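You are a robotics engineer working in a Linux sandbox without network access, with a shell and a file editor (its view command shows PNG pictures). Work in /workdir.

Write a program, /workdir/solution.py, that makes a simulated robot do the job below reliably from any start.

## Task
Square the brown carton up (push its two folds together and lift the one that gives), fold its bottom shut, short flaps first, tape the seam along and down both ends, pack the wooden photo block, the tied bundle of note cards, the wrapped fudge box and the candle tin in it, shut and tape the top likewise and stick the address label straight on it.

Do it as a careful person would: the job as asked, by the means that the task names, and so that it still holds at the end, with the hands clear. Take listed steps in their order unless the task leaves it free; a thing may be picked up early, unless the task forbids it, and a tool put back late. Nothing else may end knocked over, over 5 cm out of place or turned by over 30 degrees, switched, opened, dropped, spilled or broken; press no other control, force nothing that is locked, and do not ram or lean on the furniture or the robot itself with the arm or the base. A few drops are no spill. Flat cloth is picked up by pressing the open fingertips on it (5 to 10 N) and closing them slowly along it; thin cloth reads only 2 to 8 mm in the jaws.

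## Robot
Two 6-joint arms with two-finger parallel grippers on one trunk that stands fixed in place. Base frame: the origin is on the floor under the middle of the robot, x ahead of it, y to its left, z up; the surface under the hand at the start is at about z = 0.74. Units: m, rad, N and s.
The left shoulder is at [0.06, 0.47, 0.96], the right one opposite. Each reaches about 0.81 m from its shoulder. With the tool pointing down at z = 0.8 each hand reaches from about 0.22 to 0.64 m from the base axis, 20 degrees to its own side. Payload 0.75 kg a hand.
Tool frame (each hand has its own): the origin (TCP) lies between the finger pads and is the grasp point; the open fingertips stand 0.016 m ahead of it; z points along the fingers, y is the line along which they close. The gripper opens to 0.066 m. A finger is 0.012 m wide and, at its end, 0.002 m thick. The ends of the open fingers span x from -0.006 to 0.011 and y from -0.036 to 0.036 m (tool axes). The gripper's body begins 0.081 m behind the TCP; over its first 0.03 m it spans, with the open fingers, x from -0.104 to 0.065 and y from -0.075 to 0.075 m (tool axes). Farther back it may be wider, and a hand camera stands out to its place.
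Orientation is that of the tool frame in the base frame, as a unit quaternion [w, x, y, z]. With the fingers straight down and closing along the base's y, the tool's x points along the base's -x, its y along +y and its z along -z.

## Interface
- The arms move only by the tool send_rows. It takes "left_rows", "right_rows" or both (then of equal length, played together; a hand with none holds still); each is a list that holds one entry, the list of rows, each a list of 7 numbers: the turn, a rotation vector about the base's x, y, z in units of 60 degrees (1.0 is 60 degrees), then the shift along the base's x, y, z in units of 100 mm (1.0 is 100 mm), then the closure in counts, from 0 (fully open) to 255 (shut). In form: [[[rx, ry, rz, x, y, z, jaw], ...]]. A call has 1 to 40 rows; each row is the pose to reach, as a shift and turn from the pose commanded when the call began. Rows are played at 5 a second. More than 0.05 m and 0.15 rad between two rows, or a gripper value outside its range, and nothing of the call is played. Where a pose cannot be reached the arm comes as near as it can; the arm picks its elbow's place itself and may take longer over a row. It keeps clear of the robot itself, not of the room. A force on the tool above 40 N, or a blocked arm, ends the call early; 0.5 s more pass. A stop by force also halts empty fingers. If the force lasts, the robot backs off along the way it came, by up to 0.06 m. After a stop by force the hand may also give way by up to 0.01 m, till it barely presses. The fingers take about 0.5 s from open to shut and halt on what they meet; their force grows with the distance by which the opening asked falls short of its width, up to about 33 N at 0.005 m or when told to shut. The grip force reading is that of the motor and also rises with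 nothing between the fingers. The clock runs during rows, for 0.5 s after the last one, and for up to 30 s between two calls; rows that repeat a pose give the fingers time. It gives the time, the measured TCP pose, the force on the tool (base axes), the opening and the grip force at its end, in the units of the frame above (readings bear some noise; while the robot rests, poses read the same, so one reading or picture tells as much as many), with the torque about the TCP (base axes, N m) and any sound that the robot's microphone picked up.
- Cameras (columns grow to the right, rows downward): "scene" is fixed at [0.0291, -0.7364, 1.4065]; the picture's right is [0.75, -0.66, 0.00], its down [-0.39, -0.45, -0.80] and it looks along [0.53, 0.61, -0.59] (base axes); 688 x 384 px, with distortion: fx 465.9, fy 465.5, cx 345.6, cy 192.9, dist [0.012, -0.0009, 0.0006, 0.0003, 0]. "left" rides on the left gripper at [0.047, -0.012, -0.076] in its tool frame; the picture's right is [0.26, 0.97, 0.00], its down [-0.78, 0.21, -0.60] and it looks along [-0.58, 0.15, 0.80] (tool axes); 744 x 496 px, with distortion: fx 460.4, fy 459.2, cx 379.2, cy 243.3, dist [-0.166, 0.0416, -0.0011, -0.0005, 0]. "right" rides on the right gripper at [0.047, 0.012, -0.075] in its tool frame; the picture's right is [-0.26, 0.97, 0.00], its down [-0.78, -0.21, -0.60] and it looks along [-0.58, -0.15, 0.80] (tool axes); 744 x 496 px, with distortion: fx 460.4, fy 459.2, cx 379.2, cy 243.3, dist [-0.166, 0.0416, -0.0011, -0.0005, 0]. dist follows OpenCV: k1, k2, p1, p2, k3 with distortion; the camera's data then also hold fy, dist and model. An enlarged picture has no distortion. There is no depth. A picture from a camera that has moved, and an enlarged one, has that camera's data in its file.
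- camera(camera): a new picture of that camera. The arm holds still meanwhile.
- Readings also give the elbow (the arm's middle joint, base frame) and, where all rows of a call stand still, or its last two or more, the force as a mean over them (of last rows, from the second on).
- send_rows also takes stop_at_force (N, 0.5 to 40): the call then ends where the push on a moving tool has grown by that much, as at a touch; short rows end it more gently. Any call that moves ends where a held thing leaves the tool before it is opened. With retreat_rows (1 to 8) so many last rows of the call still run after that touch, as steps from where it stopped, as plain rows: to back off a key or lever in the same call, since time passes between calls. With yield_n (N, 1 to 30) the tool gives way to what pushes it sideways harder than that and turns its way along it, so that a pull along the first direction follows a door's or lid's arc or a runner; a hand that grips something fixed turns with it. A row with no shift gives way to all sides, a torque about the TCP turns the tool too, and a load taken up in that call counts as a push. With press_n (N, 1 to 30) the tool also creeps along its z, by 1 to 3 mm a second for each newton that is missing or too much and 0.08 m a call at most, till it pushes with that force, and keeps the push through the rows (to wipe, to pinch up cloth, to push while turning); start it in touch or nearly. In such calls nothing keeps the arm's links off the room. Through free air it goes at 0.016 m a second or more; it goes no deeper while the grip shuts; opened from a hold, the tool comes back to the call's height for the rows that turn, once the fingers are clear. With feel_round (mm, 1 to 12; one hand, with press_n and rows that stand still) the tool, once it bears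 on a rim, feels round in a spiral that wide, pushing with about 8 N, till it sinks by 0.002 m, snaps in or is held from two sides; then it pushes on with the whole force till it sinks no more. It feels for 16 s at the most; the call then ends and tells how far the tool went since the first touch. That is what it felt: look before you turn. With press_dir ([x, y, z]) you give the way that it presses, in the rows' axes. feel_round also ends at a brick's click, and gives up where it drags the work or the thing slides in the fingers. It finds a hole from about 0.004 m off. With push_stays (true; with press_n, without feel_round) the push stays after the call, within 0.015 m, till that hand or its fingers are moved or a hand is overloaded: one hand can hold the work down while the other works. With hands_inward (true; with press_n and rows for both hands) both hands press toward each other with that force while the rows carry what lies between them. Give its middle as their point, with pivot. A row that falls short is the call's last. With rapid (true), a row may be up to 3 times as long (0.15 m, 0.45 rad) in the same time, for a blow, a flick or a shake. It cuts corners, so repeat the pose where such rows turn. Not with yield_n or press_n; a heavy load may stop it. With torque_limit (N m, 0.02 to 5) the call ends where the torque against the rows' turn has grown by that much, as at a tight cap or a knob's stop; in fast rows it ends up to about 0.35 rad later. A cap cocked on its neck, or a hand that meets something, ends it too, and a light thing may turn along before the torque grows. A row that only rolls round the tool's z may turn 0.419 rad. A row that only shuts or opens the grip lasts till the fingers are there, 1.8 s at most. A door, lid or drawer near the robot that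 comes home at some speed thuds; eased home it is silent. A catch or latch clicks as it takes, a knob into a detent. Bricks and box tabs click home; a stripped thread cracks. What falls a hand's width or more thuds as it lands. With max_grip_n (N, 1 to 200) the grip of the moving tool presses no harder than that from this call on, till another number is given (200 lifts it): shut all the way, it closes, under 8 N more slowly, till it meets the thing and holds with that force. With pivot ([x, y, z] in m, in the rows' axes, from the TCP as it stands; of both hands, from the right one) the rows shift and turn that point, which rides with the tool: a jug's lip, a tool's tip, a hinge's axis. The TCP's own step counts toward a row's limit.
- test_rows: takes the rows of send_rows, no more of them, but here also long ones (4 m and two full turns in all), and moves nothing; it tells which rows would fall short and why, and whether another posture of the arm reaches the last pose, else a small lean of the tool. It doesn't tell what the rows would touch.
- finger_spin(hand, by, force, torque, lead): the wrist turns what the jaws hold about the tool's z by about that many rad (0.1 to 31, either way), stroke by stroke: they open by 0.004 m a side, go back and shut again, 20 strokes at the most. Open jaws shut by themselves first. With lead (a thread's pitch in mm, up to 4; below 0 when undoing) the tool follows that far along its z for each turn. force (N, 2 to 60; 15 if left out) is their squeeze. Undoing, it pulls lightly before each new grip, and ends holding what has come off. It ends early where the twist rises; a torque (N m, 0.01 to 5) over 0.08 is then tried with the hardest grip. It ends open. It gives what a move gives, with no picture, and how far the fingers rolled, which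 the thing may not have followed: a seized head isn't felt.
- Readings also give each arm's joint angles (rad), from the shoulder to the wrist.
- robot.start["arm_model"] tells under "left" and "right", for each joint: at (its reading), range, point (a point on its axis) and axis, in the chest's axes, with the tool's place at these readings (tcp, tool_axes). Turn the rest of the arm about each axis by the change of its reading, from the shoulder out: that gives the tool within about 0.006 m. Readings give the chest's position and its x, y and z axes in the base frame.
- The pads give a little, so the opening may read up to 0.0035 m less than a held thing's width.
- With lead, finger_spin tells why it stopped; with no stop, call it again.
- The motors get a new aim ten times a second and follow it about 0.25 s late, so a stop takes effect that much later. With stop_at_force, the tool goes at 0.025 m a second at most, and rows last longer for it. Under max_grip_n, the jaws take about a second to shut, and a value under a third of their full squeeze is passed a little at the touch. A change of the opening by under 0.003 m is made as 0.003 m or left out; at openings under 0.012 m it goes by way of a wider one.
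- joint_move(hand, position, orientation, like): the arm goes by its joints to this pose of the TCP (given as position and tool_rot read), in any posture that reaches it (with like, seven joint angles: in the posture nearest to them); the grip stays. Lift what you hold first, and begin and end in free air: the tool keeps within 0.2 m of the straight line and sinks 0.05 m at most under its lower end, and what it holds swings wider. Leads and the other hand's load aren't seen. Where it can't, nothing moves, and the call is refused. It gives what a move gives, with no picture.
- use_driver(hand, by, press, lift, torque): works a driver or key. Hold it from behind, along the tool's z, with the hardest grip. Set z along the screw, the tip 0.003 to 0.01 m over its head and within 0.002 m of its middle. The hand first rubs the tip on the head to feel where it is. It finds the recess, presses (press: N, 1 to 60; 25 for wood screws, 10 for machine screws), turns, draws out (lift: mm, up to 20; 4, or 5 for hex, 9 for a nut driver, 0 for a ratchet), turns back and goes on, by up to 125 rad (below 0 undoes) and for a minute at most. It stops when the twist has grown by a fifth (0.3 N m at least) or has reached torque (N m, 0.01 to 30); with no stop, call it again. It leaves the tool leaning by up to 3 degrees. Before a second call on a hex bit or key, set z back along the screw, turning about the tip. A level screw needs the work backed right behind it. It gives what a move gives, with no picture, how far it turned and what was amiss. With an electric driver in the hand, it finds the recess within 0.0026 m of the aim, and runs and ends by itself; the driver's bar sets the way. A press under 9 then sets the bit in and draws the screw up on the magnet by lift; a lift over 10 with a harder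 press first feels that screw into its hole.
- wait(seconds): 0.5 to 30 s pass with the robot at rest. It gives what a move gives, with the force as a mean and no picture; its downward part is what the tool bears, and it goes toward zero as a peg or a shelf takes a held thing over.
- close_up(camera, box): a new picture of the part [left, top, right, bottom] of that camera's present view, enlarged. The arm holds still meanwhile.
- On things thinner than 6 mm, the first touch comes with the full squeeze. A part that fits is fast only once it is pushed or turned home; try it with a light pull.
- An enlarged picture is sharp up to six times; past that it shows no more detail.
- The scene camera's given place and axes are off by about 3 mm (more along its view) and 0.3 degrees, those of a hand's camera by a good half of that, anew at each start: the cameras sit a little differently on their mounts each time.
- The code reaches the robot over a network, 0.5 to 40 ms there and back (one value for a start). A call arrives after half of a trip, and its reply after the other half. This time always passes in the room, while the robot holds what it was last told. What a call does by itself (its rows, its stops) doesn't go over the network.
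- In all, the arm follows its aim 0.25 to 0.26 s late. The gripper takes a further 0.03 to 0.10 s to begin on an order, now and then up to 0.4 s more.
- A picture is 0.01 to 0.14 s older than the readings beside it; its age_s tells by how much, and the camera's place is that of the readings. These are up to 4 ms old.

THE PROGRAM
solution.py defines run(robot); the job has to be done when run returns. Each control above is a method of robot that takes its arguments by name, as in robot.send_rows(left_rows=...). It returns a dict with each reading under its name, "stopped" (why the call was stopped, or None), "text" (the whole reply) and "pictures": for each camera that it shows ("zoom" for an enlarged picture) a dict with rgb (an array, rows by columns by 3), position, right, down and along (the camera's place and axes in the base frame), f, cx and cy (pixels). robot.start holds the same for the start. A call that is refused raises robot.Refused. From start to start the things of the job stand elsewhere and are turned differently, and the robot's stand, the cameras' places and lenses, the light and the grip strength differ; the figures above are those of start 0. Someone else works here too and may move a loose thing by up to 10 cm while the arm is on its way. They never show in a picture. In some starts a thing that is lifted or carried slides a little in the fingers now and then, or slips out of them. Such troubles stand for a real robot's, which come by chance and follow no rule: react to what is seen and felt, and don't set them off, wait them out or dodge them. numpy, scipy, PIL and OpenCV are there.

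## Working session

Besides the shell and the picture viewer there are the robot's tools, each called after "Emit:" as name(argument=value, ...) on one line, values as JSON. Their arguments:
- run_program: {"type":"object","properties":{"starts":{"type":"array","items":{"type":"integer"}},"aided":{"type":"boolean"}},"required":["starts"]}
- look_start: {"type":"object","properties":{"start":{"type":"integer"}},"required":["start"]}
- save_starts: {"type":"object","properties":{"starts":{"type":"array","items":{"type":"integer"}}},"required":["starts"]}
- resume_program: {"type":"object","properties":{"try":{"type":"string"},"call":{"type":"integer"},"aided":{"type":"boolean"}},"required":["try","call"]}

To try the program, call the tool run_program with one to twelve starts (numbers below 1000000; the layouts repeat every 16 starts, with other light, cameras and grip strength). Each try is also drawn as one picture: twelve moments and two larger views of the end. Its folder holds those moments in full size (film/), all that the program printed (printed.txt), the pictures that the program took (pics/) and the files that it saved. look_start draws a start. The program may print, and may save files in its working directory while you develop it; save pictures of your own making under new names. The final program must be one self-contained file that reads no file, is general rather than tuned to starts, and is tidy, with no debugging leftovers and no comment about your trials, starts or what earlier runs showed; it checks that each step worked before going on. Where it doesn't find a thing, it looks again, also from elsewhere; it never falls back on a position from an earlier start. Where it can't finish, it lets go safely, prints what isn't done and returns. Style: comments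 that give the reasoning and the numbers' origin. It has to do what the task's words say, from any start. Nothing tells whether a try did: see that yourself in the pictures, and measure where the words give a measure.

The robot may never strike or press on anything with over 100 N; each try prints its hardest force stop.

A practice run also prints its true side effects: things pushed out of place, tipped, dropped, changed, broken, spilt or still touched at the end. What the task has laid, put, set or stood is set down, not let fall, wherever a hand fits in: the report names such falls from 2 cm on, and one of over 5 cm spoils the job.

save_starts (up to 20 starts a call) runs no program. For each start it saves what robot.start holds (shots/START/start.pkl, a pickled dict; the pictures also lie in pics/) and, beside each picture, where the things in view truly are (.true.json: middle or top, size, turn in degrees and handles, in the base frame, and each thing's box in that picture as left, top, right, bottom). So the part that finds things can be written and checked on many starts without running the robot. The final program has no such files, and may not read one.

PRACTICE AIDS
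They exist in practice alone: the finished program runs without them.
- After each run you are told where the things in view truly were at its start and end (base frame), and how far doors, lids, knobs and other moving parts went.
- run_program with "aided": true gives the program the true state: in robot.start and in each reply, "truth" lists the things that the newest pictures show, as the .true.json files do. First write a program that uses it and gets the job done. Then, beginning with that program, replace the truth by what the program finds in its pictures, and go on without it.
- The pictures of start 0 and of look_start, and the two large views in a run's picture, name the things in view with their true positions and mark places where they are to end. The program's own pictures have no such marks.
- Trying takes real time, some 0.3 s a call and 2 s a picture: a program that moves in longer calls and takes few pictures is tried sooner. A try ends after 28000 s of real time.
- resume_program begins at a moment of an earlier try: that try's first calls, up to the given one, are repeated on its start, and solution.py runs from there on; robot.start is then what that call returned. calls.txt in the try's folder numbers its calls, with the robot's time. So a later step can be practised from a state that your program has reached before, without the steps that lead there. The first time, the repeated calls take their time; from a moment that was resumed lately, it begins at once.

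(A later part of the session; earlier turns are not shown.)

```bash
cd /workdir; cat src/f_sight.py src/g_things.py
```

```text
# Colours as steps from the table's grey in the plane (log R/G, log B/G), where light and shadow look alike:
# the step's direction and spread in degrees, and the lengths at which it begins to count, counts fully, is too long.
PAINTS = {"card": (-57, 14, 0.10, 0.22, 0.8), "mint": (-147, 28, 0.03, 0.10, 0.5), "pink": (15, 25, 0.06, 0.16, 0.7),
          "purple": (62, 20, 0.08, 0.30, 1.6), "photo": (-96, 16, 0.08, 0.30, 2.0), "red": (-4, 16, 0.25, 0.60, 2.5),
          "orange": (-66, 16, 0.55, 0.85, 2.5), "slate": (120, 30, 0.015, 0.05, 0.25)}


def sample(image, uv, fill=0.0):
    """The image's values at the pixels uv."""
    flat = np.clip(uv, -9, 9999).astype(np.float32).reshape(-1, 2)
    rows = np.resize(flat, (len(flat) // 500 + 1, 500, 2))  # remap takes no side over 32767
    out = cv2.remap(image, rows, None, cv2.INTER_LINEAR, borderValue=(fill,) * 3)
    return out.reshape((-1,) + image.shape[2:])[:len(flat)].reshape(uv.shape[:-1] + image.shape[2:])


class Picture:
    """A view made ready for searching. `grey` is the table's colour in that camera, `hidden_by` what is in the way."""

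    def __init__(self, view, grey=(0, 0), hidden_by=()):
        self.view, self.eye, self.hidden_by = view, view.T[:3, 3], list(hidden_by)
        self.image = cv2.GaussianBlur(view.rgb.astype(np.float32), (0, 0), 0.8)
        free = ~finger_mask(view, 8) if view.arm else np.ones((view.h, view.w), bool)
        self.free = cv2.erode(free.astype(np.float32), np.ones((5, 5)), borderValue=0)
        log = np.log(cv2.GaussianBlur(self.image, (0, 0), 1.0) + 4)
        self.light = log[..., 1] - np.median(log[..., 1][free])
        self.chroma = log[..., ::2] - log[..., 1:2] - np.float32(grey)
        self.paints = {}

    def paint(self, name):
        """How much each pixel looks like that paint, 0 to 1."""
        if name not in self.paints:
            length = np.linalg.norm(self.chroma, axis=2)
            if name == "light":
                like = np.clip((self.light + 1.4) / 1.7, 0, 1)
            elif name == "edge":
                layers = np.dstack([self.light, 1.5 * self.chroma])
                slope = np.linalg.norm(np.dstack(np.gradient(layers, axis=(0, 1))), axis=2)
                like = cv2.GaussianBlur(np.clip(slope / 0.05 - 0.4, 0, 1), (0, 0), 1.5)
            else:
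                way, spread, some, full, most = PAINTS[name]
                off = wrap(np.arctan2(self.chroma[..., 1], self.chroma[..., 0]) / DEG - way, 360) / spread
                like = np.exp(-off ** 4 / 2) * np.interp(length, (some, full, most, most * 1.2), (0, 1, 1, 0))
            if name == "mint":  # so pale a colour is lost where the green channel is at its limit
                like = np.maximum(like, 0.8 * np.clip((self.image[..., 1] - 244) / 6, 0, 1))
            self.paints[name] = like.astype(np.float32)
        return self.paints[name]

    def pixels(self, points):
        """Where the points show, and whether they do."""
        uv = self.view.project(points)
        seen = (sample(self.free, uv) > 0.99) & ((points - self.eye) @ self.view.T[:3, 2] > 0.03)
        for solid in self.hidden_by:
            seen &= ~solid.hides(self.eye, points.reshape(-1, 3)).reshape(seen.shape)
        return uv, seen

    def contrast(self, ends, reach):
        """For pieces of line in the picture: their normals, and the edge strength at offsets along these."""
        along = ends[:, 1] - ends[:, 0]
        normal = np.c_[-along[:, 1], along[:, 0]] / (np.linalg.norm(along, axis=1, keepdims=True) + 1e-9)
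        offsets = np.arange(-reach - 1, reach + 1.01, 0.5)
        points = ends[:, :1] + along[:, None] * np.linspace(0.1, 0.9, 7)[:, None]
        uv = points[:, :, None] + normal[:, None, None] * offsets[:, None]
        # Averaging along the piece wipes out grain and print. Steps count relative to the brightness, so that
        # they are the same in a shadow; a step in colour counts more, as no shadow makes one.
        rgb = sample(self.image, uv).mean(1)
        step = (rgb[:, 4:] - rgb[:, :-4]) / (rgb[:, 4:] + rgb[:, :-4] + 24) * 2
        grey = step.mean(2)
        strength = np.sqrt(grey ** 2 + 4 * ((step - grey[..., None]) ** 2).sum(2))
        return normal, offsets[2:-2], strength * (sample(self.free, uv[:, 3, 2:-2]) > 0.99)


def table_grey(views):
    """The table's colour in these views of one camera: the commonest nearly grey colour at its level."""
    spots = np.stack(np.meshgrid(np.arange(0.3, 0.6, 0.004), np.arange(-0.6, 0.15, 0.004), [TABLE]), -1).reshape(-1, 3)
    colours = []
    for view in views:
        picture = Picture(view)
        uv, seen = picture.pixels(spots)
        colours.append(sample(picture.chroma, uv[seen])[sample(picture.light, uv[seen]) > -0.3])
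    counts, r, b = np.histogram2d(*np.concatenate(colours).T, bins=(60, 40), range=((-0.3, 0.3), (-0.22, 0.18)))
    i, j = np.unravel_index(cv2.GaussianBlur(counts, (0, 0), 1.5).argmax(), counts.shape)
    return vec(r[i], b[j]) + 0.005


def colour_match(pictures, spots, places):
    """For each place (x, y, yaw): how well the spots, a list of (paint, weight, points), look as they should."""
    score = np.zeros(len(places))
    for paint, weight, p in spots:
        points = spread_out(p, places)
        like, count = np.zeros(points.shape[:2]), np.zeros(points.shape[:2])
        for picture in pictures:
            uv, seen = picture.pixels(points)
            like += sample(picture.paint(paint), uv) * seen
            count += seen
        score += weight * like.sum(1) / (count.sum(1) + 0.15 * len(p))  # a place that is barely seen scores little
    return score


def search(pictures, spots, low, high, step, tried=()):
    """The place between `low` and `high`, off those tried, with the best colour match, on finer and finer grids."""
    low, high, step = vec(*low), vec(*high), vec(*step)
    for _ in range(3):
        axes = [np.linspace(a, b, math.ceil((b - a) / d - 1e-6) + 1) for a, b, d in zip(low, high, step)]
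        places = np.stack(np.meshgrid(*axes), -1).reshape(-1, 3)
        score = np.concatenate([colour_match(pictures, spots, places[i:i + 3000]) for i in range(0, len(places), 3000)])
        for place in tried:
            score -= np.linalg.norm((places - place)[:, :2], axis=1) < 0.035
        best = places[score.argmax()]
        low, high, step = best - step * (high > low), best + step * (high > low), step / 2.5
    return best


def edge_misses(picture, variants, width, only=None, step=0.012):
    """Compare the edges of variants[0], a list of solids, with the picture, out to about `width` (m) beside them.

    Gives for each piece of edge in sight: how far off the picture shows it (pixels), how clearly (0 to 1), the
    width in pixels, and how far it moves in each of the other variants.
    """
    parts = variants[0]
    own = [part.edges(picture.eye, step)[:None if only is None or k in only else 0] / part.half
           for k, part in enumerate(parts)]
    index = np.repeat(np.arange(len(parts)), [len(e) for e in own])
    ends = np.array([np.concatenate([apply(q.T, e * q.half) for q, e in zip(v, own)]) for v in variants])
    uv, seen = picture.pixels(ends[0])
    middle = ends[0].mean(1)
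    keep = seen.all(1) & (np.linalg.norm(uv[:, 1] - uv[:, 0], axis=1) > 3)
    for k, part in enumerate(parts):
        keep &= (index == k) | ~part.grown(-0.0005).hides(picture.eye, middle)
    if not keep.any():
        return np.zeros(0), np.zeros(0), np.zeros(0), np.zeros((0, len(variants) - 1))
    sigma = np.maximum(width * picture.view.K[0, 0] / np.linalg.norm(middle[keep] - picture.eye, axis=1), 1.2)
    normal, offsets, strength = picture.contrast(uv[keep], math.ceil(min(2.5 * sigma.max(), 60)))
    peak = (strength >= np.roll(strength, 1, 1)) & (strength >= np.roll(strength, -1, 1))
    peak[:, [0, -1]] = False
    merit = peak * strength ** 2 / (strength ** 2 + 0.12 ** 2) * np.exp(-(offsets / sigma[:, None]) ** 2 / 2)
    rows, at = np.arange(len(merit)), np.clip(merit.argmax(1), 1, len(offsets) - 2)
    a, b, c = (strength[rows, at + k] for k in (-1, 0, 1))
    miss = offsets[at] + np.clip(0.25 * (c - a) / np.maximum(2 * b - a - c, 1e-6), -0.25, 0.25)
    moved = picture.view.project(ends[:, keep].mean(2))
    return miss, merit[rows, at], sigma, ((moved[1:] - moved[0]) * normal).sum(2).T


def edge_marks(pictures, parts, width, only=None):
    """For each piece of the parts' edges in sight, how clearly the pictures show it: 0 to 1."""
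    return np.minimum(np.concatenate([edge_misses(picture, [parts], width, only)[1] for picture in pictures]) / 0.4, 1)


class Fit:
    """Fits the edges of model(p), a list of solids, to pictures, starting at a guess for p with this spread.

    The band in which edges are looked for shrinks from `reach` to about a pixel.
    """

    def __init__(self, pictures, model, guess, spread, reach=0.006):
        guess, spread = np.array(guess, float), np.array(spread, float)
        self.p = guess.copy()
        for width in np.r_[np.geomspace(reach, 0.0012, 7), 0.0012]:
            variants = [model(self.p)] + [model(self.p + 1e-4 * e) for e in np.eye(len(guess))]
            H, g = np.diag(spread ** -2), (guess - self.p) / spread ** 2
            for picture in pictures:
                miss, merit, sigma, J = edge_misses(picture, variants, width)
                weighted = J.T * merit / sigma ** 2 / 1e-4
                H, g = H + weighted @ J / 1e-4, g + weighted @ miss
            self.p = self.p + np.linalg.solve(H, g)
        self.doubt = np.sqrt(np.diag(np.linalg.inv(H)))
        marks = edge_marks(pictures, model(self.p), 0.0012)
        self.support = marks.sum() / (len(marks) + 3)  # the share of the edges that show; little if few are in sight


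def patch(x0, x1, y0, y1, z, n=5, m=5):
    """An even grid of points on a level rectangle."""
    return np.array([(x, y, z) for x in np.linspace(x0, x1, n) for y in np.linspace(y0, y1, m)])


def ring(x, y, radius, z, n=16):
    return np.array([vec(x, y, z) + radius * heading(a) for a in np.arange(n) * 2 * math.pi / n])


def outline(a, b, z, n=6):
    """Points round a level rectangle with the half sizes a and b."""
    return np.array([p for s in (-1, 1) for t in np.linspace(-1, 1, 2 * n + 1)[1::2]
                     for p in ((s * a, t * b, z), (t * a, s * b, z))])


class Thing:
    """Something rigid on the table. `parts` and `spots` are in its own axes, with the origin on the table."""

    def __init__(self, name, parts, spots, yaws, grid, least, details=(), clutter=()):
        self.name, self.parts, self.spots, self.yaws, self.grid = name, parts, spots, yaws, grid
        self.least = least  # the edge support and the colour score from which it counts as seen
        self.details = list(details)  # spots that are worth a test only near the thing
        self.clutter = list(clutter)  # parts that stand in the way but show no clean edges
        self.place = None  # x, y, yaw; None while it isn't known to lie on the table
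        self.tried = []  # where it was last looked for, the likeliest place first
        self.fallen = False  # it has slipped from the fingers, and its place is only a guess

    @property
    def T(self):
        return on_table(*self.place)

    @property
    def middle(self):
        return np.mean([part.T[:3, 3] for part in self.parts], axis=0)

    @property
    def solids(self):
        return put(self.parts + self.clutter, self.T)

    def moved(self, T):
        """The same thing in another posture or at another level."""
        other = copy.copy(self)
        other.parts, other.clutter = put(self.parts, T), put(self.clutter, T)
        other.spots, other.details = ([(paint, weight, apply(T, p)) for paint, weight, p in spots]
                                      for spots in (self.spots, self.details))
        return other

    def fit(self, pictures, place, reach):
        turn = 0.1 if self.yaws[1] > self.yaws[0] else 1e-4
        return Fit(pictures, lambda p: put(self.parts, on_table(*p)), place, (0.01, 0.01, turn), reach)

    def check(self, pictures, place, reach=0.006):
        """Whether the pictures show the thing at about this place; if so, its exact place is noted."""
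        fit = self.fit(pictures, place, reach)
        return self.accept(fit, colour_match(pictures, self.spots, fit.p[None])[0])

    def accept(self, fit, colour):
        seen = fit.support > self.least[0] and colour > self.least[1]
        if seen:
            self.place = fit.p
        return seen

    def find(self, pictures, low, high):
        """The same for anywhere between two corners. The three places with the likeliest colours are tried."""
        step, turn = self.grid
        self.tried = []
        for _ in range(3):
            place = search(pictures, self.spots, (*low, self.yaws[0]), (*high, self.yaws[1]), (step, step, turn), self.tried)
            self.tried.append(place)
            if self.details:
                place = search(pictures, self.spots + self.details, (*place[:2] - 0.02, self.yaws[0]),
                               (*place[:2] + 0.02, self.yaws[1]), (0.004, 0.004, 9 * DEG))
            if self.check(pictures, place, step / 4):
                return True
        return False


class Ware(Thing):
    """A thing to pack; its x runs across its narrow side. Without a length it is round."""

    def __init__(self, name, width, length, height, paint, least):
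        self.width, self.height, self.round = width, height, length is None
        self.grip_level = height - (0.012 if height < 0.03 else 0.014)
        a, b = width / 2, (length or width) / 2
        self.bay = block(-a - 0.018, a + 0.018, -0.015, 0.015, 0, height)  # with the room that the fingers need
        if self.round:
            part, yaws, details = drum(0, 0, a, 0, height), (0, 0), [("edge", 1, ring(0, 0, a, height))]
            spots = [(paint, 1, ring(0, 0, 0.65 * a, height, 10)), (paint, -0.5, ring(0, 0, a + 0.012, height, 10))]
        else:
            part, yaws = block(-a, a, -b, b, 0, height), (-90 * DEG, 90 * DEG)
            spots = [(paint, 1, patch(-0.6 * a, 0.6 * a, -0.7 * b, 0.7 * b, height, 2, 4)),
                     (paint, -0.5, outline(a + 0.012, b + 0.012, height, 2))]
            details = [("edge", 1.5, outline(a, b, height)), ("edge", -0.7, outline(a + 0.009, b + 0.009, height / 2))]
        super().__init__(name, [part], spots, yaws, (0.012, 60 * DEG), (0.63, least), details)

    def fit(self, pictures, place, reach):
        """Print on it may pass for an edge, and a long side for a short one, so a poor fit is tried from round about."""
        fit = super().fit(pictures, place, reach)
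        for step in (0.014, 0.007):
            if fit.support < 0.8:
                guesses = [fit.p + step * heading(fit.p[2] + way * DEG) + turn * DEG * Z
                           for way in range(0, 360, 90) for turn in ([0] if self.round else [0, 90])]
                fit = max([fit] + [Thing.fit(self, pictures, guess, 0.004) for guess in guesses], key=lambda f: f.support)
        return fit


def wares():
    """In the order of packing. Only a part of the photo is of one colour."""
    return [Ware("photo block", 0.054, 0.076, 0.024, "photo", 0.04), Ware("note cards", 0.052, 0.074, 0.020, "mint", 0.3),
            Ware("fudge box", 0.050, 0.068, 0.034, "pink", 0.3), Ware("candle tin", 0.052, None, 0.035, "purple", 0.3)]


def flat_carton():
    """Its x runs from the left fold to the right one; the bottom flaps lie toward -y, the robot's side."""
    spots = [("card", 1, np.r_[outline(0.155, 0.105, 0.006, 4), patch(-0.08, 0.08, -0.04, 0.04, 0.006, 2, 2)]),
             ("card", -1, outline(0.185, 0.133, 0.004, 4))]
    parts = [block(-0.171, 0.171, -0.048, 0.048, 0, 0.007), block(-0.169, 0.169, -0.119, 0.119, 0, 0.0069)]
    return Thing("flat carton", parts, spots, (-140 * DEG, -40 * DEG), (0.025, 12 * DEG), (0.38, 0.4))


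GUN_AXIS = 0.029  # height of the lying gun's middle plane


def tape_gun():
    """The origin is under the roller, x points from the handle to the roller, y to the side of the tape roll."""
    parts = [block(-0.294, -0.167, 0.021, 0.042, 0.012, 0.046), drum(-0.1055, 0.060, 0.054, 0.005, 0.054),
             drum(0, 0, 0.012, 0.004, 0.054)]
    spots = [("red", 1, ring(-0.1055, 0.060, 0.025, 0.055, 8)), ("orange", 1, ring(-0.1055, 0.060, 0.046, 0.054, 10)),
             ("red", 1, patch(-0.285, -0.175, 0.028, 0.035, 0.046, 6, 2)),
             ("red", -0.5, patch(-0.285, -0.175, 0.0, 0.063, 0.03, 4, 2))]
    return Thing("tape gun", parts, spots, (-180 * DEG, 180 * DEG), (0.016, 10 * DEG), (0.55, 1.8),
                 clutter=[block(-0.18, 0.0, 0.0, 0.06, 0, 0.054)])


LABEL_LEVEL = 0.075


def address_label():
    """The label on its feeder; x runs along it, from the end that stands out."""
    z = LABEL_LEVEL
    rim = np.r_[patch(-0.01, 0.075, -0.049, 0.049, z, 5, 2), patch(0.072, 0.072, -0.03, 0.03, z, 1, 4)]
    inner = patch(-0.045, 0.045, -0.03, 0.03, z, 5, 3)
    spots = [("light", 1, inner), ("light", -1, rim), ("slate", 1, rim), ("slate", -0.5, inner)]
    details = [("edge", 1, outline(0.057, 0.038, z)), ("light", 1, outline(0.054, 0.035, z))]
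    return Thing("address label", [block(-0.057, 0.057, -0.038, 0.038, z - 0.0004, z)], spots, (-60 * DEG, 60 * DEG),
                 (0.012, 12 * DEG), (0.52, 0.6), details, [block(-0.034, 0.086, -0.06, 0.06, 0, z - 0.001)])


def stuck_label(z, yaw):
    """The label on a box's top at this height: it hides the colours of card and tape, which show all round it."""
    inner, around = patch(-0.05, 0.05, -0.032, 0.032, z, 6, 5), outline(0.064, 0.045, z)
    spots = [(paint, weight, p) for paint in ("card", "orange") for weight, p in ((-1, inner), (1, around))]
    return Thing("stuck label", [block(-0.057, 0.057, -0.038, 0.038, z, z + 0.0004)], spots, (yaw - 0.6, yaw + 0.6),
                 (0.012, 12 * DEG), (0.45, 0.4))


def straight_edge(pictures, low, high, span, across):
    """Find a long straight edge at the table's level that crosses the axis `across` (0 or 1) between low and high.

    Gives where it crosses, in the middle of the span.
    """
    places, along = np.arange(low, high, 0.002), np.linspace(*span, 14)
    slopes = np.arange(-4, 4.1, 0.5) * DEG
    points = np.zeros((len(slopes), len(places), len(along), 3)) + TABLE
    points[..., across] = places[:, None] + slopes[:, None, None] * (along - along.mean())
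    points[..., 1 - across] = along
    step, count = 0, 0
    for picture in pictures:
        (a, seen_a), (b, seen_b) = (picture.pixels(points + s * 0.003 * np.eye(3)[across]) for s in (-1, 1))
        seen = seen_a & seen_b & (sample(picture.paint("card"), b if across == 0 else a) < 0.3)
        step = step + np.clip(sample(picture.light, b) - sample(picture.light, a), -0.25, 0.25) * seen
        count = count + seen
    score = step.sum(2) / (count.sum(2) + 10) * (1 if across == 0 else -1)
    return places[np.unravel_index(score.argmax(), score.shape)[1]], score.max() / 0.25


CARD = 0.0035  # the card's thickness
LONG, WIDE = 0.1 + CARD / 2, 0.07 + CARD / 2  # from the box's middle to the middle planes of its walls
FLAP = 0.07
FOOT = block(-LONG, LONG, -WIDE, WIDE, 0, 0.01)
RIM_BOTTOM_UP, RIM_UPRIGHT = 0.167, 0.098  # height of the long flaps' creases; the short ones' lie 4 mm lower


class Box:
    """The squared carton, standing. Its x runs along the seam, toward the robot's right."""

    name = "box"

    def __init__(self, place, rim, flaps=(0, 0, 0, 0)):
        self.place, self.rim = vec(*place), rim
        self.taped = False
        self.corner = 90 * DEG  # angle from the long walls to the short ones
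        self.flaps = vec(*flaps) * DEG  # inward angles of the upper flaps at -x, +x (short) and -y, +y (long)

    @property
    def T(self):
        return on_table(*self.place)

    @property
    def top(self):
        return self.rim + CARD / 2

    @property
    def to_fold(self):
        """The angle from its x to the diagonal through the two edges that were the flat carton's folds."""
        return math.atan2(WIDE * math.sin(self.corner), LONG + WIDE * math.cos(self.corner))

    @property
    def state(self):
        return np.r_[self.place, self.corner, self.flaps]

    @property
    def parts(self):
        return self.model(np.r_[0, 0, 0, self.state[3:]], 0)

    @property
    def solids(self):
        return self.model(self.state)

    def model(self, p, level=TABLE):
        """The four walls, then their flaps. Taped shut, it is one block and the tape, which is 0.048 m wide."""
        if self.taped:
            u, v = LONG + CARD / 2, WIDE + CARD / 2
            parts = [block(-u, u, -v, v, 0, self.top), block(-u, u, -0.024, 0.024, self.top - 0.06, self.top)]
            return put(parts, pose((p[0], p[1], level), rot_z(p[2])))
        u, v = X * LONG, heading(p[3]) * WIDE
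        walls, flaps = [], []
        for middle, along, hinge, angle in zip((-u, u, -v, v), (-v, v, u, -u), self.rim - vec(4, 4, 0, 0) / 1e3, p[4:]):
            F = pose((p[0], p[1], level), rot_z(p[2])) @ pose(middle + Z * hinge, rot_z(math.atan2(along[1], along[0])))
            half = np.linalg.norm(along)
            walls.append(block(-half, half, -CARD / 2, CARD / 2, -hinge, 0).moved(F))
            flaps.append(block(CARD - half, half - CARD, -CARD / 2, CARD / 2, 0, FLAP).moved(F @ pose(R=rot_x(-angle))))
        return walls + flaps

    def fit(self, pictures, within, loose):
        """The best fit up to `within` from where the box is thought to be; the flaps in `loose` may stand anyhow."""
        spread = np.r_[0.01, 0.01, 0.1, 0.1, [0.15 if k in loose else 0.05 for k in range(4)]]
        spots = [("card", 1, np.concatenate([part.grown(-0.004).skin(0.05)[::2] for part in self.parts]))]
        span = vec(within, within, 0.15 + 3 * within)
        place = search(pictures, spots, self.place - span, self.place + span, (0.014, 0.014, 0.12))
        guesses = [self.state, np.r_[place, self.state[3:]]]
        if within > 0.05:  # then it may also be turned, or out of square about a diagonal that stays
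            guesses += [guesses[1] + np.r_[0, 0, turn - 0.4 * shear, shear, 0, 0, 0, 0] for turn in (-0.5, -0.25, 0, 0.25, 0.5)
                        for shear in ([0] if self.taped else [-0.9, -0.6, -0.3, 0, 0.3])]
        fits = [Fit(pictures, self.model, guess, spread, 0.008) for guess in guesses]
        best = max(fits, key=lambda fit: fit.support)
        if best.support < 0.7:  # most of its edges fit as well if it is shifted along the seam
            fits += [Fit(pictures, self.model, best.p + np.r_[far * heading(best.p[2]), np.zeros(5)], spread, 0.008)
                     for far in (-0.06, -0.04, -0.02, 0.02, 0.04, 0.06)]
        state = max(fits, key=lambda fit: fit.support).p
        for k in () if self.taped else loose:
            tries = [np.r_[state[:4 + k], a, state[5 + k:]] for a in np.arange(-90, 111, 4) * DEG]
            # Print and other creases give any angle marks of about 0.5, so only what lies above that counts.
            state = max(tries, key=lambda p: (edge_marks(pictures, self.model(p), 0.0025, [4 + k]) - 0.6).sum() -
                        abs(p[4 + k] - self.flaps[k]))
        return max(fits + [Fit(pictures, self.model, state, spread, 0.004)], key=lambda fit: fit.support)

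    def find(self, pictures, within, loose=()):
        """Whether the box shows; if so, its state is noted. With loose flaps, the tape may have failed to hold them."""
        fit = self.fit(pictures, within, loose)
        if self.taped and loose:
            sprung = Box(self.place, self.rim, (90, 90, 50, 50)).fit(pictures, within, loose)
            if sprung.support > fit.support and sprung.p[6:].min() < 75 * DEG:
                fit, self.taped = sprung, False
        return self.accept(fit)

    def accept(self, fit):
        seen = fit.support > 0.58
        if seen:
            self.place, self.corner, self.flaps = fit.p[:3], fit.p[3], fit.p[4:]
        return seen
```

```bash
cd /workdir; cat src/h_bench.py
```

```text
GAP = 0.025  # what a travelling arm keeps clear: for the tracking error, cut corners and the models' roughness
EASE = 0.15  # rad from the joint limits; the command lies up to 0.1 rad beyond the pose under a push
TRUNK = [block(-0.23, 0.18, -0.62, 0.62, 0.6, 0.82), block(-0.25, -0.12, -0.06, 0.06, 0, 1.6)]  # the arms' deck, the mast

Hand = collections.namedtuple("Hand", "arm T width flip", defaults=(SHUT, False))


def gate(flip):
    """Joint angles high up, ahead of the shoulder, at which the wrist can change the way it is bent."""
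    return vec(0, -0.4, 1.7, 0, -0.35 if flip else 0.35, 0)


class Sweep:
    """The room that a step takes with these hands and solids, and how well the arms reach their poses."""

    def __init__(self, hands, solids=()):
        self.hands, self.solids = list(hands), list(solids)

    def __add__(self, other):
        return Sweep(self.hands + other.hands, self.solids + other.solids)

    def points(self):
        return np.concatenate([h.arm.skin(h.arm.chain.ik(h.T, h.flip), h.width) for h in self.hands] +
                              [solid.skin(0.025) for solid in self.solids])

    @property
    def low(self):
        """The points at which a ware would be in the way; the tallest is 0.035 m high."""
        return self.points[self.points[:, 2] < TABLE + 0.047]

    def merit(self, solids, gap=GAP, ease=EASE):
        """1 with reach and room to spare, below 0 without."""
        merit = 1.0
        for h in self.hands:
            merit = min(merit, h.arm.ease(h.T, h.flip) / ease)
            if merit < 0:
                return merit
        return min(merit, clearance(self.points, solids, gap) / gap)


def choose(options, merit, what):
    """Of the pairs (cost, option), the option whose merit exceeds its cost by most."""
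    best, top = None, -math.inf
    for cost, option in sorted(options, key=lambda pair: pair[0]):
        if 1 - cost <= top:
            break
        value = merit(option)
        if value > 0 and value - cost > top:
            best, top = option, value - cost
    if best is None:
        raise NoRoom(f"there is no room or reach for {what}")
    return best


def shortest_way(arm, nodes, clear):
    """From the first of the joint angles `nodes` to the second. Only the legs of the best way so far are tested."""
    places = np.array([arm.chain.fk(q)[:3, 3] for q in nodes])
    cost = 0.1 + joint_gap(nodes[:, None], nodes) + 3 * np.linalg.norm(places[:, None] - places, axis=2)
    passed = set()
    for _ in range(600):
        toward = shortest_path(cost, indices=1, return_predecessors=True)[1]
        if toward[0] < 0:
            break
        way = [0]
        while way[-1] != 1:
            way.append(toward[way[-1]])
        for leg in zip(way, way[1:]):
            if leg not in passed and not all(map(clear, joint_line(*nodes[list(leg)], 0.06))):
                cost[leg] = cost[leg[::-1]] = math.inf
                break
            passed.add(leg)
        else:
            return nodes[way[1:]]


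class Bench(Rig):
    """The robot with what it knows of the table."""

    def __init__(self, robot):
        super().__init__(robot)
        self.wares, self.flat, self.gun, self.label = wares(), flat_carton(), tape_gun(), address_label()
        self.box = None
        self.front = self.edge = None  # x of the table's front edge, y of its left one
        self.table, self.backdrop = block(0.2, 1.2, -1.3, 0.5, 0.5, TABLE), []
        self.grey = {}  # the table's colour in each hand's camera
        self.spots = {}  # where the carton is to be for each step
        self.wanted = np.zeros((0, 3))  # low points that later steps will sweep

    def other(self, arm):
        return self.right if arm is self.left else self.left

    def solids(self, things):
        return [solid for thing in things if thing and thing.place is not None for solid in thing.solids]

    def fixtures(self, *but):
        """What has to stay where it is."""
        return TRUNK + self.backdrop + self.solids(t for t in (self.gun, self.label) if t not in but)

    def things(self, *but):
        """All that stands on the table."""
        return self.fixtures(*but) + self.solids(t for t in self.wares + [self.flat, self.box] if t not in but)

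    def room(self, arm):
        return self.things() + [self.table] + self.other(arm).solids + self.other(arm).cargo

    def route(self, arm, start, end):
        """Joint angles, from start (left out) to end, between which straight joint moves keep clear of the room."""
        solids, width = self.room(arm), max(arm.jaw, round(arm.width, 3))
        ends = [(arm.chain.fk(q), clearance(arm.skin(q, width), solids, GAP)) for q in (start, end)]

        def clear(q):
            # Where an end lies nearer than GAP to something, the way has only to gain room from there.
            p = arm.chain.fk(q)[:3, 3]
            need = min(GAP, *(room + gain * np.linalg.norm(p - T[:3, 3]) for T, room in ends)) - 0.003
            return clearance(arm.skin(q, width), solids, GAP) >= need

        vias = [arm.chain.ik(PARK[arm.side]), gate(start[4] < 0)]
        for gain, turns in ((0.15, [0]), (0.08, [90, 180, 270]), (0.03, [45, 135, 225, 315])):
            for q, (T, _) in zip((start, end), ends):
                back = unit((arm.chain.shoulder - T[:3, 3]) * vec(1, 1, 0))
                ways = [far * rot_z(turn * DEG) @ back for turn in turns for far in (0.025, 0.08)]
                if turns == [0]:
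                    ways += [0 * Z, -0.06 * T[:3, 2]]
                    vias += [q - vec(0, lift, 0, 0, 0, 0) for lift in (0.2, 0.5)]
                vias += [arm.chain.ik(shifted(T, Z * up + way), q[4] < 0) for up in (0.01, 0.04, 0.1, 0.2) for way in ways]
            nodes = [start, end] + [q for q in vias if arm.chain.margin(q) > 0.05 and q[4] * start[4] > 0 and clear(q)]
            way = shortest_way(arm, np.array(nodes), clear)
            if way is not None:
                return way
        raise NoRoom(f"the {arm.side} arm finds no free way")

    def travel(self, arm, T, flip=False, jaw=None):
        """Through free air to the pose T."""
        end = arm.chain.ik(T, flip)
        if end is None:
            raise Failed(f"the {arm.side} arm can't reach {np.round(T[:3, 3], 3)}")
        if flip != arm.flip:
            self.travel(arm, arm.chain.fk(gate(arm.flip)), arm.flip)
            self.jump(arm, gate(flip))
        for q in self.route(arm, arm.q_goal, end):
            self.swing(arm, arm.chain.fk(q))
        if jaw is not None and jaw != arm.jaw:
            self.grip(arm, jaw)

    def park(self, *arms):
        for arm in arms or self.arms:
            if gap(arm.goal, PARK[arm.side])[0] > 0.01:
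                self.travel(arm, PARK[arm.side], jaw=None if arm.thing else OPEN)

    def picture(self, arm, subject):
        """A picture from where the hand is."""
        return Picture(self.look(arm), self.grey[arm.side], self.screens(arm, subject))

    def screens(self, arm, subject):
        """What may hide the subject from this hand's camera. The wares are too low for that."""
        return self.other(arm).solids + self.things(subject, *self.wares)[len(TRUNK):]

    def view(self, arms, subject, target, way, distance):
        """A picture of the target from about this direction and distance, by the arm that does it best."""
        spokes = aim(way, X + Y)
        options = [(off / 90 + abs(far - 1) + abs(roll) / 900 + 0.2 * k, (arm, eye, roll * DEG))
                   for k, arm in enumerate(arms) for far in (1, 0.85, 1.2) for roll in range(-120, 121, 40)
                   for off in (0, 12, 25, 40) for turn in range(0, 360 if off else 1, 45)
                   for eye in [target + far * distance * spokes @ rot_z(turn * DEG) @ rot_y(off * DEG) @ Z]]
        rooms, screens = ({arm: self.room(arm) for arm in arms}, {arm: self.screens(arm, subject) for arm in arms})
        near = target + ring(0, 0, (0.1 if subject in self.wares else 0.2) * distance, 0, 8)

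        def merit(option):
            arm, eye, roll = option
            hidden = np.any([solid.hides(eye, near) for solid in screens[arm]], axis=0).mean()
            return Sweep([Hand(arm, eye_pose(arm, eye, target, roll), OPEN)]).merit(rooms[arm], 0.035) - hidden

        arm, eye, roll = choose(options, merit, f"a look at the {subject.name}")
        self.travel(arm, eye_pose(arm, eye, target, roll), jaw=OPEN)
        return self.picture(arm, subject)

    def nearer_first(self, point):
        return sorted((arm for arm in self.arms if not arm.thing),
                      key=lambda arm: np.linalg.norm(point - arm.chain.shoulder))

    def seek(self, thing):
        """Look for a thing that isn't where it was, from one new place after another."""
        middle, pictures = apply(thing.T, thing.middle), []
        for k, aside in enumerate([(0, 0), (0, 0.1), (0, -0.1), (0.08, 0), (-0.08, 0)]):
            target = middle + vec(*aside, 0)
            with contextlib.suppress(NoRoom):
                pictures.append(self.view(self.nearer_first(target), thing, target, vec(-0.3, 3 * aside[1], 1), 0.36))
                reach = 0.14 + 0.04 * k + np.linalg.norm(thing.middle[:2])
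                if thing.find(pictures, middle[:2] - reach, middle[:2] + reach):
                    return
        raise Failed(f"the {thing.name} can't be found")

    def confirm(self, thing, *pictures):
        """Take the thing's exact place from the pictures. If it has moved, find it and have the step begin anew."""
        before, hands = thing.T, [(arm, arm.goal, arm.flip) for arm in self.arms]
        near = thing.check(pictures, thing.place) or thing.find(pictures, thing.place[:2] - 0.05, thing.place[:2] + 0.05)
        if not near:
            self.seek(thing)
        distance, angle = gap(before, thing.T)
        if distance > 0.012 or angle > 0.2:
            raise Moved(f"the {thing.name} keeps moving")
        if not near:
            self.park()
            for hand in hands:
                self.travel(*hand)

    def see_wares(self):
        """Someone may have moved a ware into the way. One that doesn't show is sought again when its turn comes."""
        unseen = sorted((ware for ware in self.wares if ware.place is not None), key=lambda ware: ware.place[0])
        while unseen:
            ware, unseen = unseen[0], unseen[1:]
            with contextlib.suppress(Failed):
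                group = [other.T[:3, 3] for other in [ware] + unseen if gap(other.T, ware.T)[0] < 0.24]
                middle = (ware.T[:3, 3] + 2 * np.mean(group, axis=0)) / 3
                picture = self.view(self.nearer_first(middle), ware, middle, vec(-0.2, 0, 1), 0.36)
                unseen = [other for other in unseen if not other.check([picture], other.place)]
                if not ware.check([picture], ware.place):
                    self.seek(ware)
            if not unseen:
                self.park()

    def see_box(self, within=0.02, loose=(), arms=None):
        """Fit the box to a picture from either side, and to more if these don't show it."""
        box, pictures = self.box, []
        middle = apply(box.T, Z * box.rim)
        for k, way in enumerate([(-0.5, -0.5, 1), (-0.4, 0.6, 1), (-0.8, 0, 1), (0, 0, 1)]):
            able = arms or self.nearer_first(middle + 2 * Y * way[1])
            pictures.append(self.view(able, box, middle, vec(*way), 0.36 if k < 2 else 0.42))
            # From a cramped posture a camera's place is less exact, and one such picture spoils the fit.
            if k and (box.find(pictures, within if k == 1 else 0.12, loose) or k > 1 and box.find(pictures[-2:], 0.12, loose)):
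                return pictures
        raise Failed("the box can't be made out")

    def feel(self, arm, way, most=0.03):
        """Go on in small steps until the fingers meet something: the tool then stays 3 mm behind its goal."""
        free = arm.lag @ way
        for _ in range(round(most / 0.0025)):
            self.shift(arm, 0.0025 * way)
            if free - arm.lag @ way > 0.003:
                return
        raise Failed(f"the {arm.side} hand doesn't meet what it feels for")

    def hold(self, arm, thing, grasp, load):
        """From now on the thing rides with the hand."""
        arm.carry(thing, grasp, load)
        arm.held_width, arm.taken_at, thing.place = arm.width, arm.goal, None

    def check(self, reply):
        """Also watches the grips. What has slipped out is taken to lie under the hand, until it is seen again."""
        lost = []
        for arm in self.arms:
            left_it = f"{arm.side} hand): the held thing left" in reply["text"]
            if arm.thing and (left_it or arm.width < arm.held_width - 0.008):
                thing, yaw = arm.thing, place_of(arm.pose @ inv(arm.grasp))[2]
                thing.place, thing.fallen = np.r_[(arm.tip - rot_z(yaw) @ thing.middle)[:2], yaw], True
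                lost.append(thing.name)
                arm.carry()
        super().check(reply)
        if lost:
            raise Failed(f"the {lost[0]} has slipped from the fingers")

    def release(self, arm, jaw):
        arm.thing.place = place_of(arm.goal @ inv(arm.grasp))
        arm.carry()
        self.grip(arm, jaw, max_grip_n=200)

    def attempt(self, action, *args, tries=4):
        """Do an action that begins with a look, and do it again if it goes wrong."""
        why = None
        while True:
            try:
                if why:
                    self.recover(why)
                return action(self, *args)
            except Failed as trouble:
                why = trouble
                tries -= 0.4 if isinstance(why, Moved) else 1
                if tries <= 0 or isinstance(why, NoRoom):
                    raise

    def recover(self, why):
        """Get back to where any step can begin: nothing pushed, the hands empty, and all things' places known."""
        empty_hands(self)
        for ware in self.wares:
            if ware.fallen:
                find_fallen(self, ware)
        self.see_wares()
        with contextlib.suppress(Failed):  # the job may not need it any more
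            fetch_gun(self)


# Camera places as for the calibration, in a row over the table.
SURVEY_EYES = {"left": [(0.36, 0.33, 1.17, 0), (0.36, 0.2, 1.17, 0), (0.36, 0.07, 1.17, 0)],
               "right": [(0.36, -0.12, 1.2, 0), (0.36, -0.3, 1.2, 10), (0.36, -0.48, 1.2, -20), (0.36, -0.64, 1.2, 0)]}


def survey(bench):
    """Calibrate the arms and find the table and all the things."""
    slanted, steep = calibrate(bench), []
    for moved in ((0, 0, 0, 0), (-0.04, 0, -0.05, 20), (0.04, 0, -0.08, -20)):
        eyes = {side: np.add(places, moved) for side, places in SURVEY_EYES.items()}
        steep += tour(bench, eyes, lambda eye: vec(eye[0] + 0.05, eye[1], TABLE))
        bench.grey = {arm.side: table_grey([view for view in steep if view.arm is arm]) for arm in bench.arms}
        above, aside = ([Picture(view, bench.grey[view.arm.side]) for view in views] for views in (steep, slanted))
        missing = find_things(bench, above, above + aside)
        if not missing:
            return
    raise Failed(f"the {missing} can't be found")


def find_things(bench, above, around):
    """Returns the name of something that the pictures don't show, if there is any."""
    front, clear = straight_edge(above, 0.18, 0.36, (-0.55, 0.12), 0)
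    edge, also = straight_edge(around, 0.05, 0.55, (front + 0.02, front + 0.35), 1)
    back, too = straight_edge(around, front + 0.3, front + 0.5, (edge - 0.68, edge - 0.38), 0)
    if min(clear, also, too) < 0.2:
        return "table's edge"
    # The leaflet, 0.42 m wide, stands on the line `back` and leans away by 36 degrees. Other things stand behind it.
    leaflet = block(-0.012, 0.03, -0.25, 0.25, 0, 0.33).moved(pose((back, edge - 0.525, TABLE), rot_y(36 * DEG)))
    bench.front, bench.edge = front, edge
    bench.backdrop = [leaflet, block(back + 0.06, 1.2, -1.3, 0.6, TABLE, TABLE + 0.2)]
    areas = [(ware, above, (front, -0.25), (back, edge)) for ware in bench.wares]
    areas += [(bench.flat, above, (front + 0.05, -0.45), (back - 0.08, 0.05)),
              (bench.gun, above, (front + 0.22, -0.85), (back + 0.08, -0.28)),
              (bench.label, around, (front + 0.22, -0.2), (back + 0.04, edge - 0.05))]
    missing = [thing for thing, *area in areas if thing.place is None and not thing.find(*area)]
    for thing in missing:  # these get pictures of their own, round their likeliest place
        try:
            thing.place = thing.tried[0]
            bench.seek(thing)
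        except Failed:
            thing.place = None
        bench.park()
    return next((thing.name for thing in missing if thing.place is None), None)


def touch_table(bench):
    """The cameras leave the height open by some 4 mm; each hand feels the table to settle it."""
    for arm in bench.arms:
        side = 1 if arm is bench.left else -1
        options = [(abs(x - 0.38) + abs(y - side * 0.1) + lean / 100, hand_at((x, y, TABLE), 0, side * lean, closing))
                   for x in np.arange(bench.front + 0.03, 0.55, 0.02) for y in np.arange(-0.6, bench.edge - 0.03, 0.02)
                   for lean in (0, 12) for closing in (Y, side * X)]
        T = choose(options, lambda T: Sweep([Hand(arm, T)]).merit(bench.things()), "feeling the table")
        bench.travel(arm, shifted(T, 0.05 * Z), jaw=SHUT)
        bench.go(arm, shifted(T, 0.013 * Z), step=0.012)
        bench.feel(arm, -Z)
        arm.chain.shoulder[2] += TABLE - arm.tip[2]
        arm.goal = arm.chain.fk(arm.q_goal)
        bench.shift(arm, 0.06 * Z)
        bench.park(arm)
```

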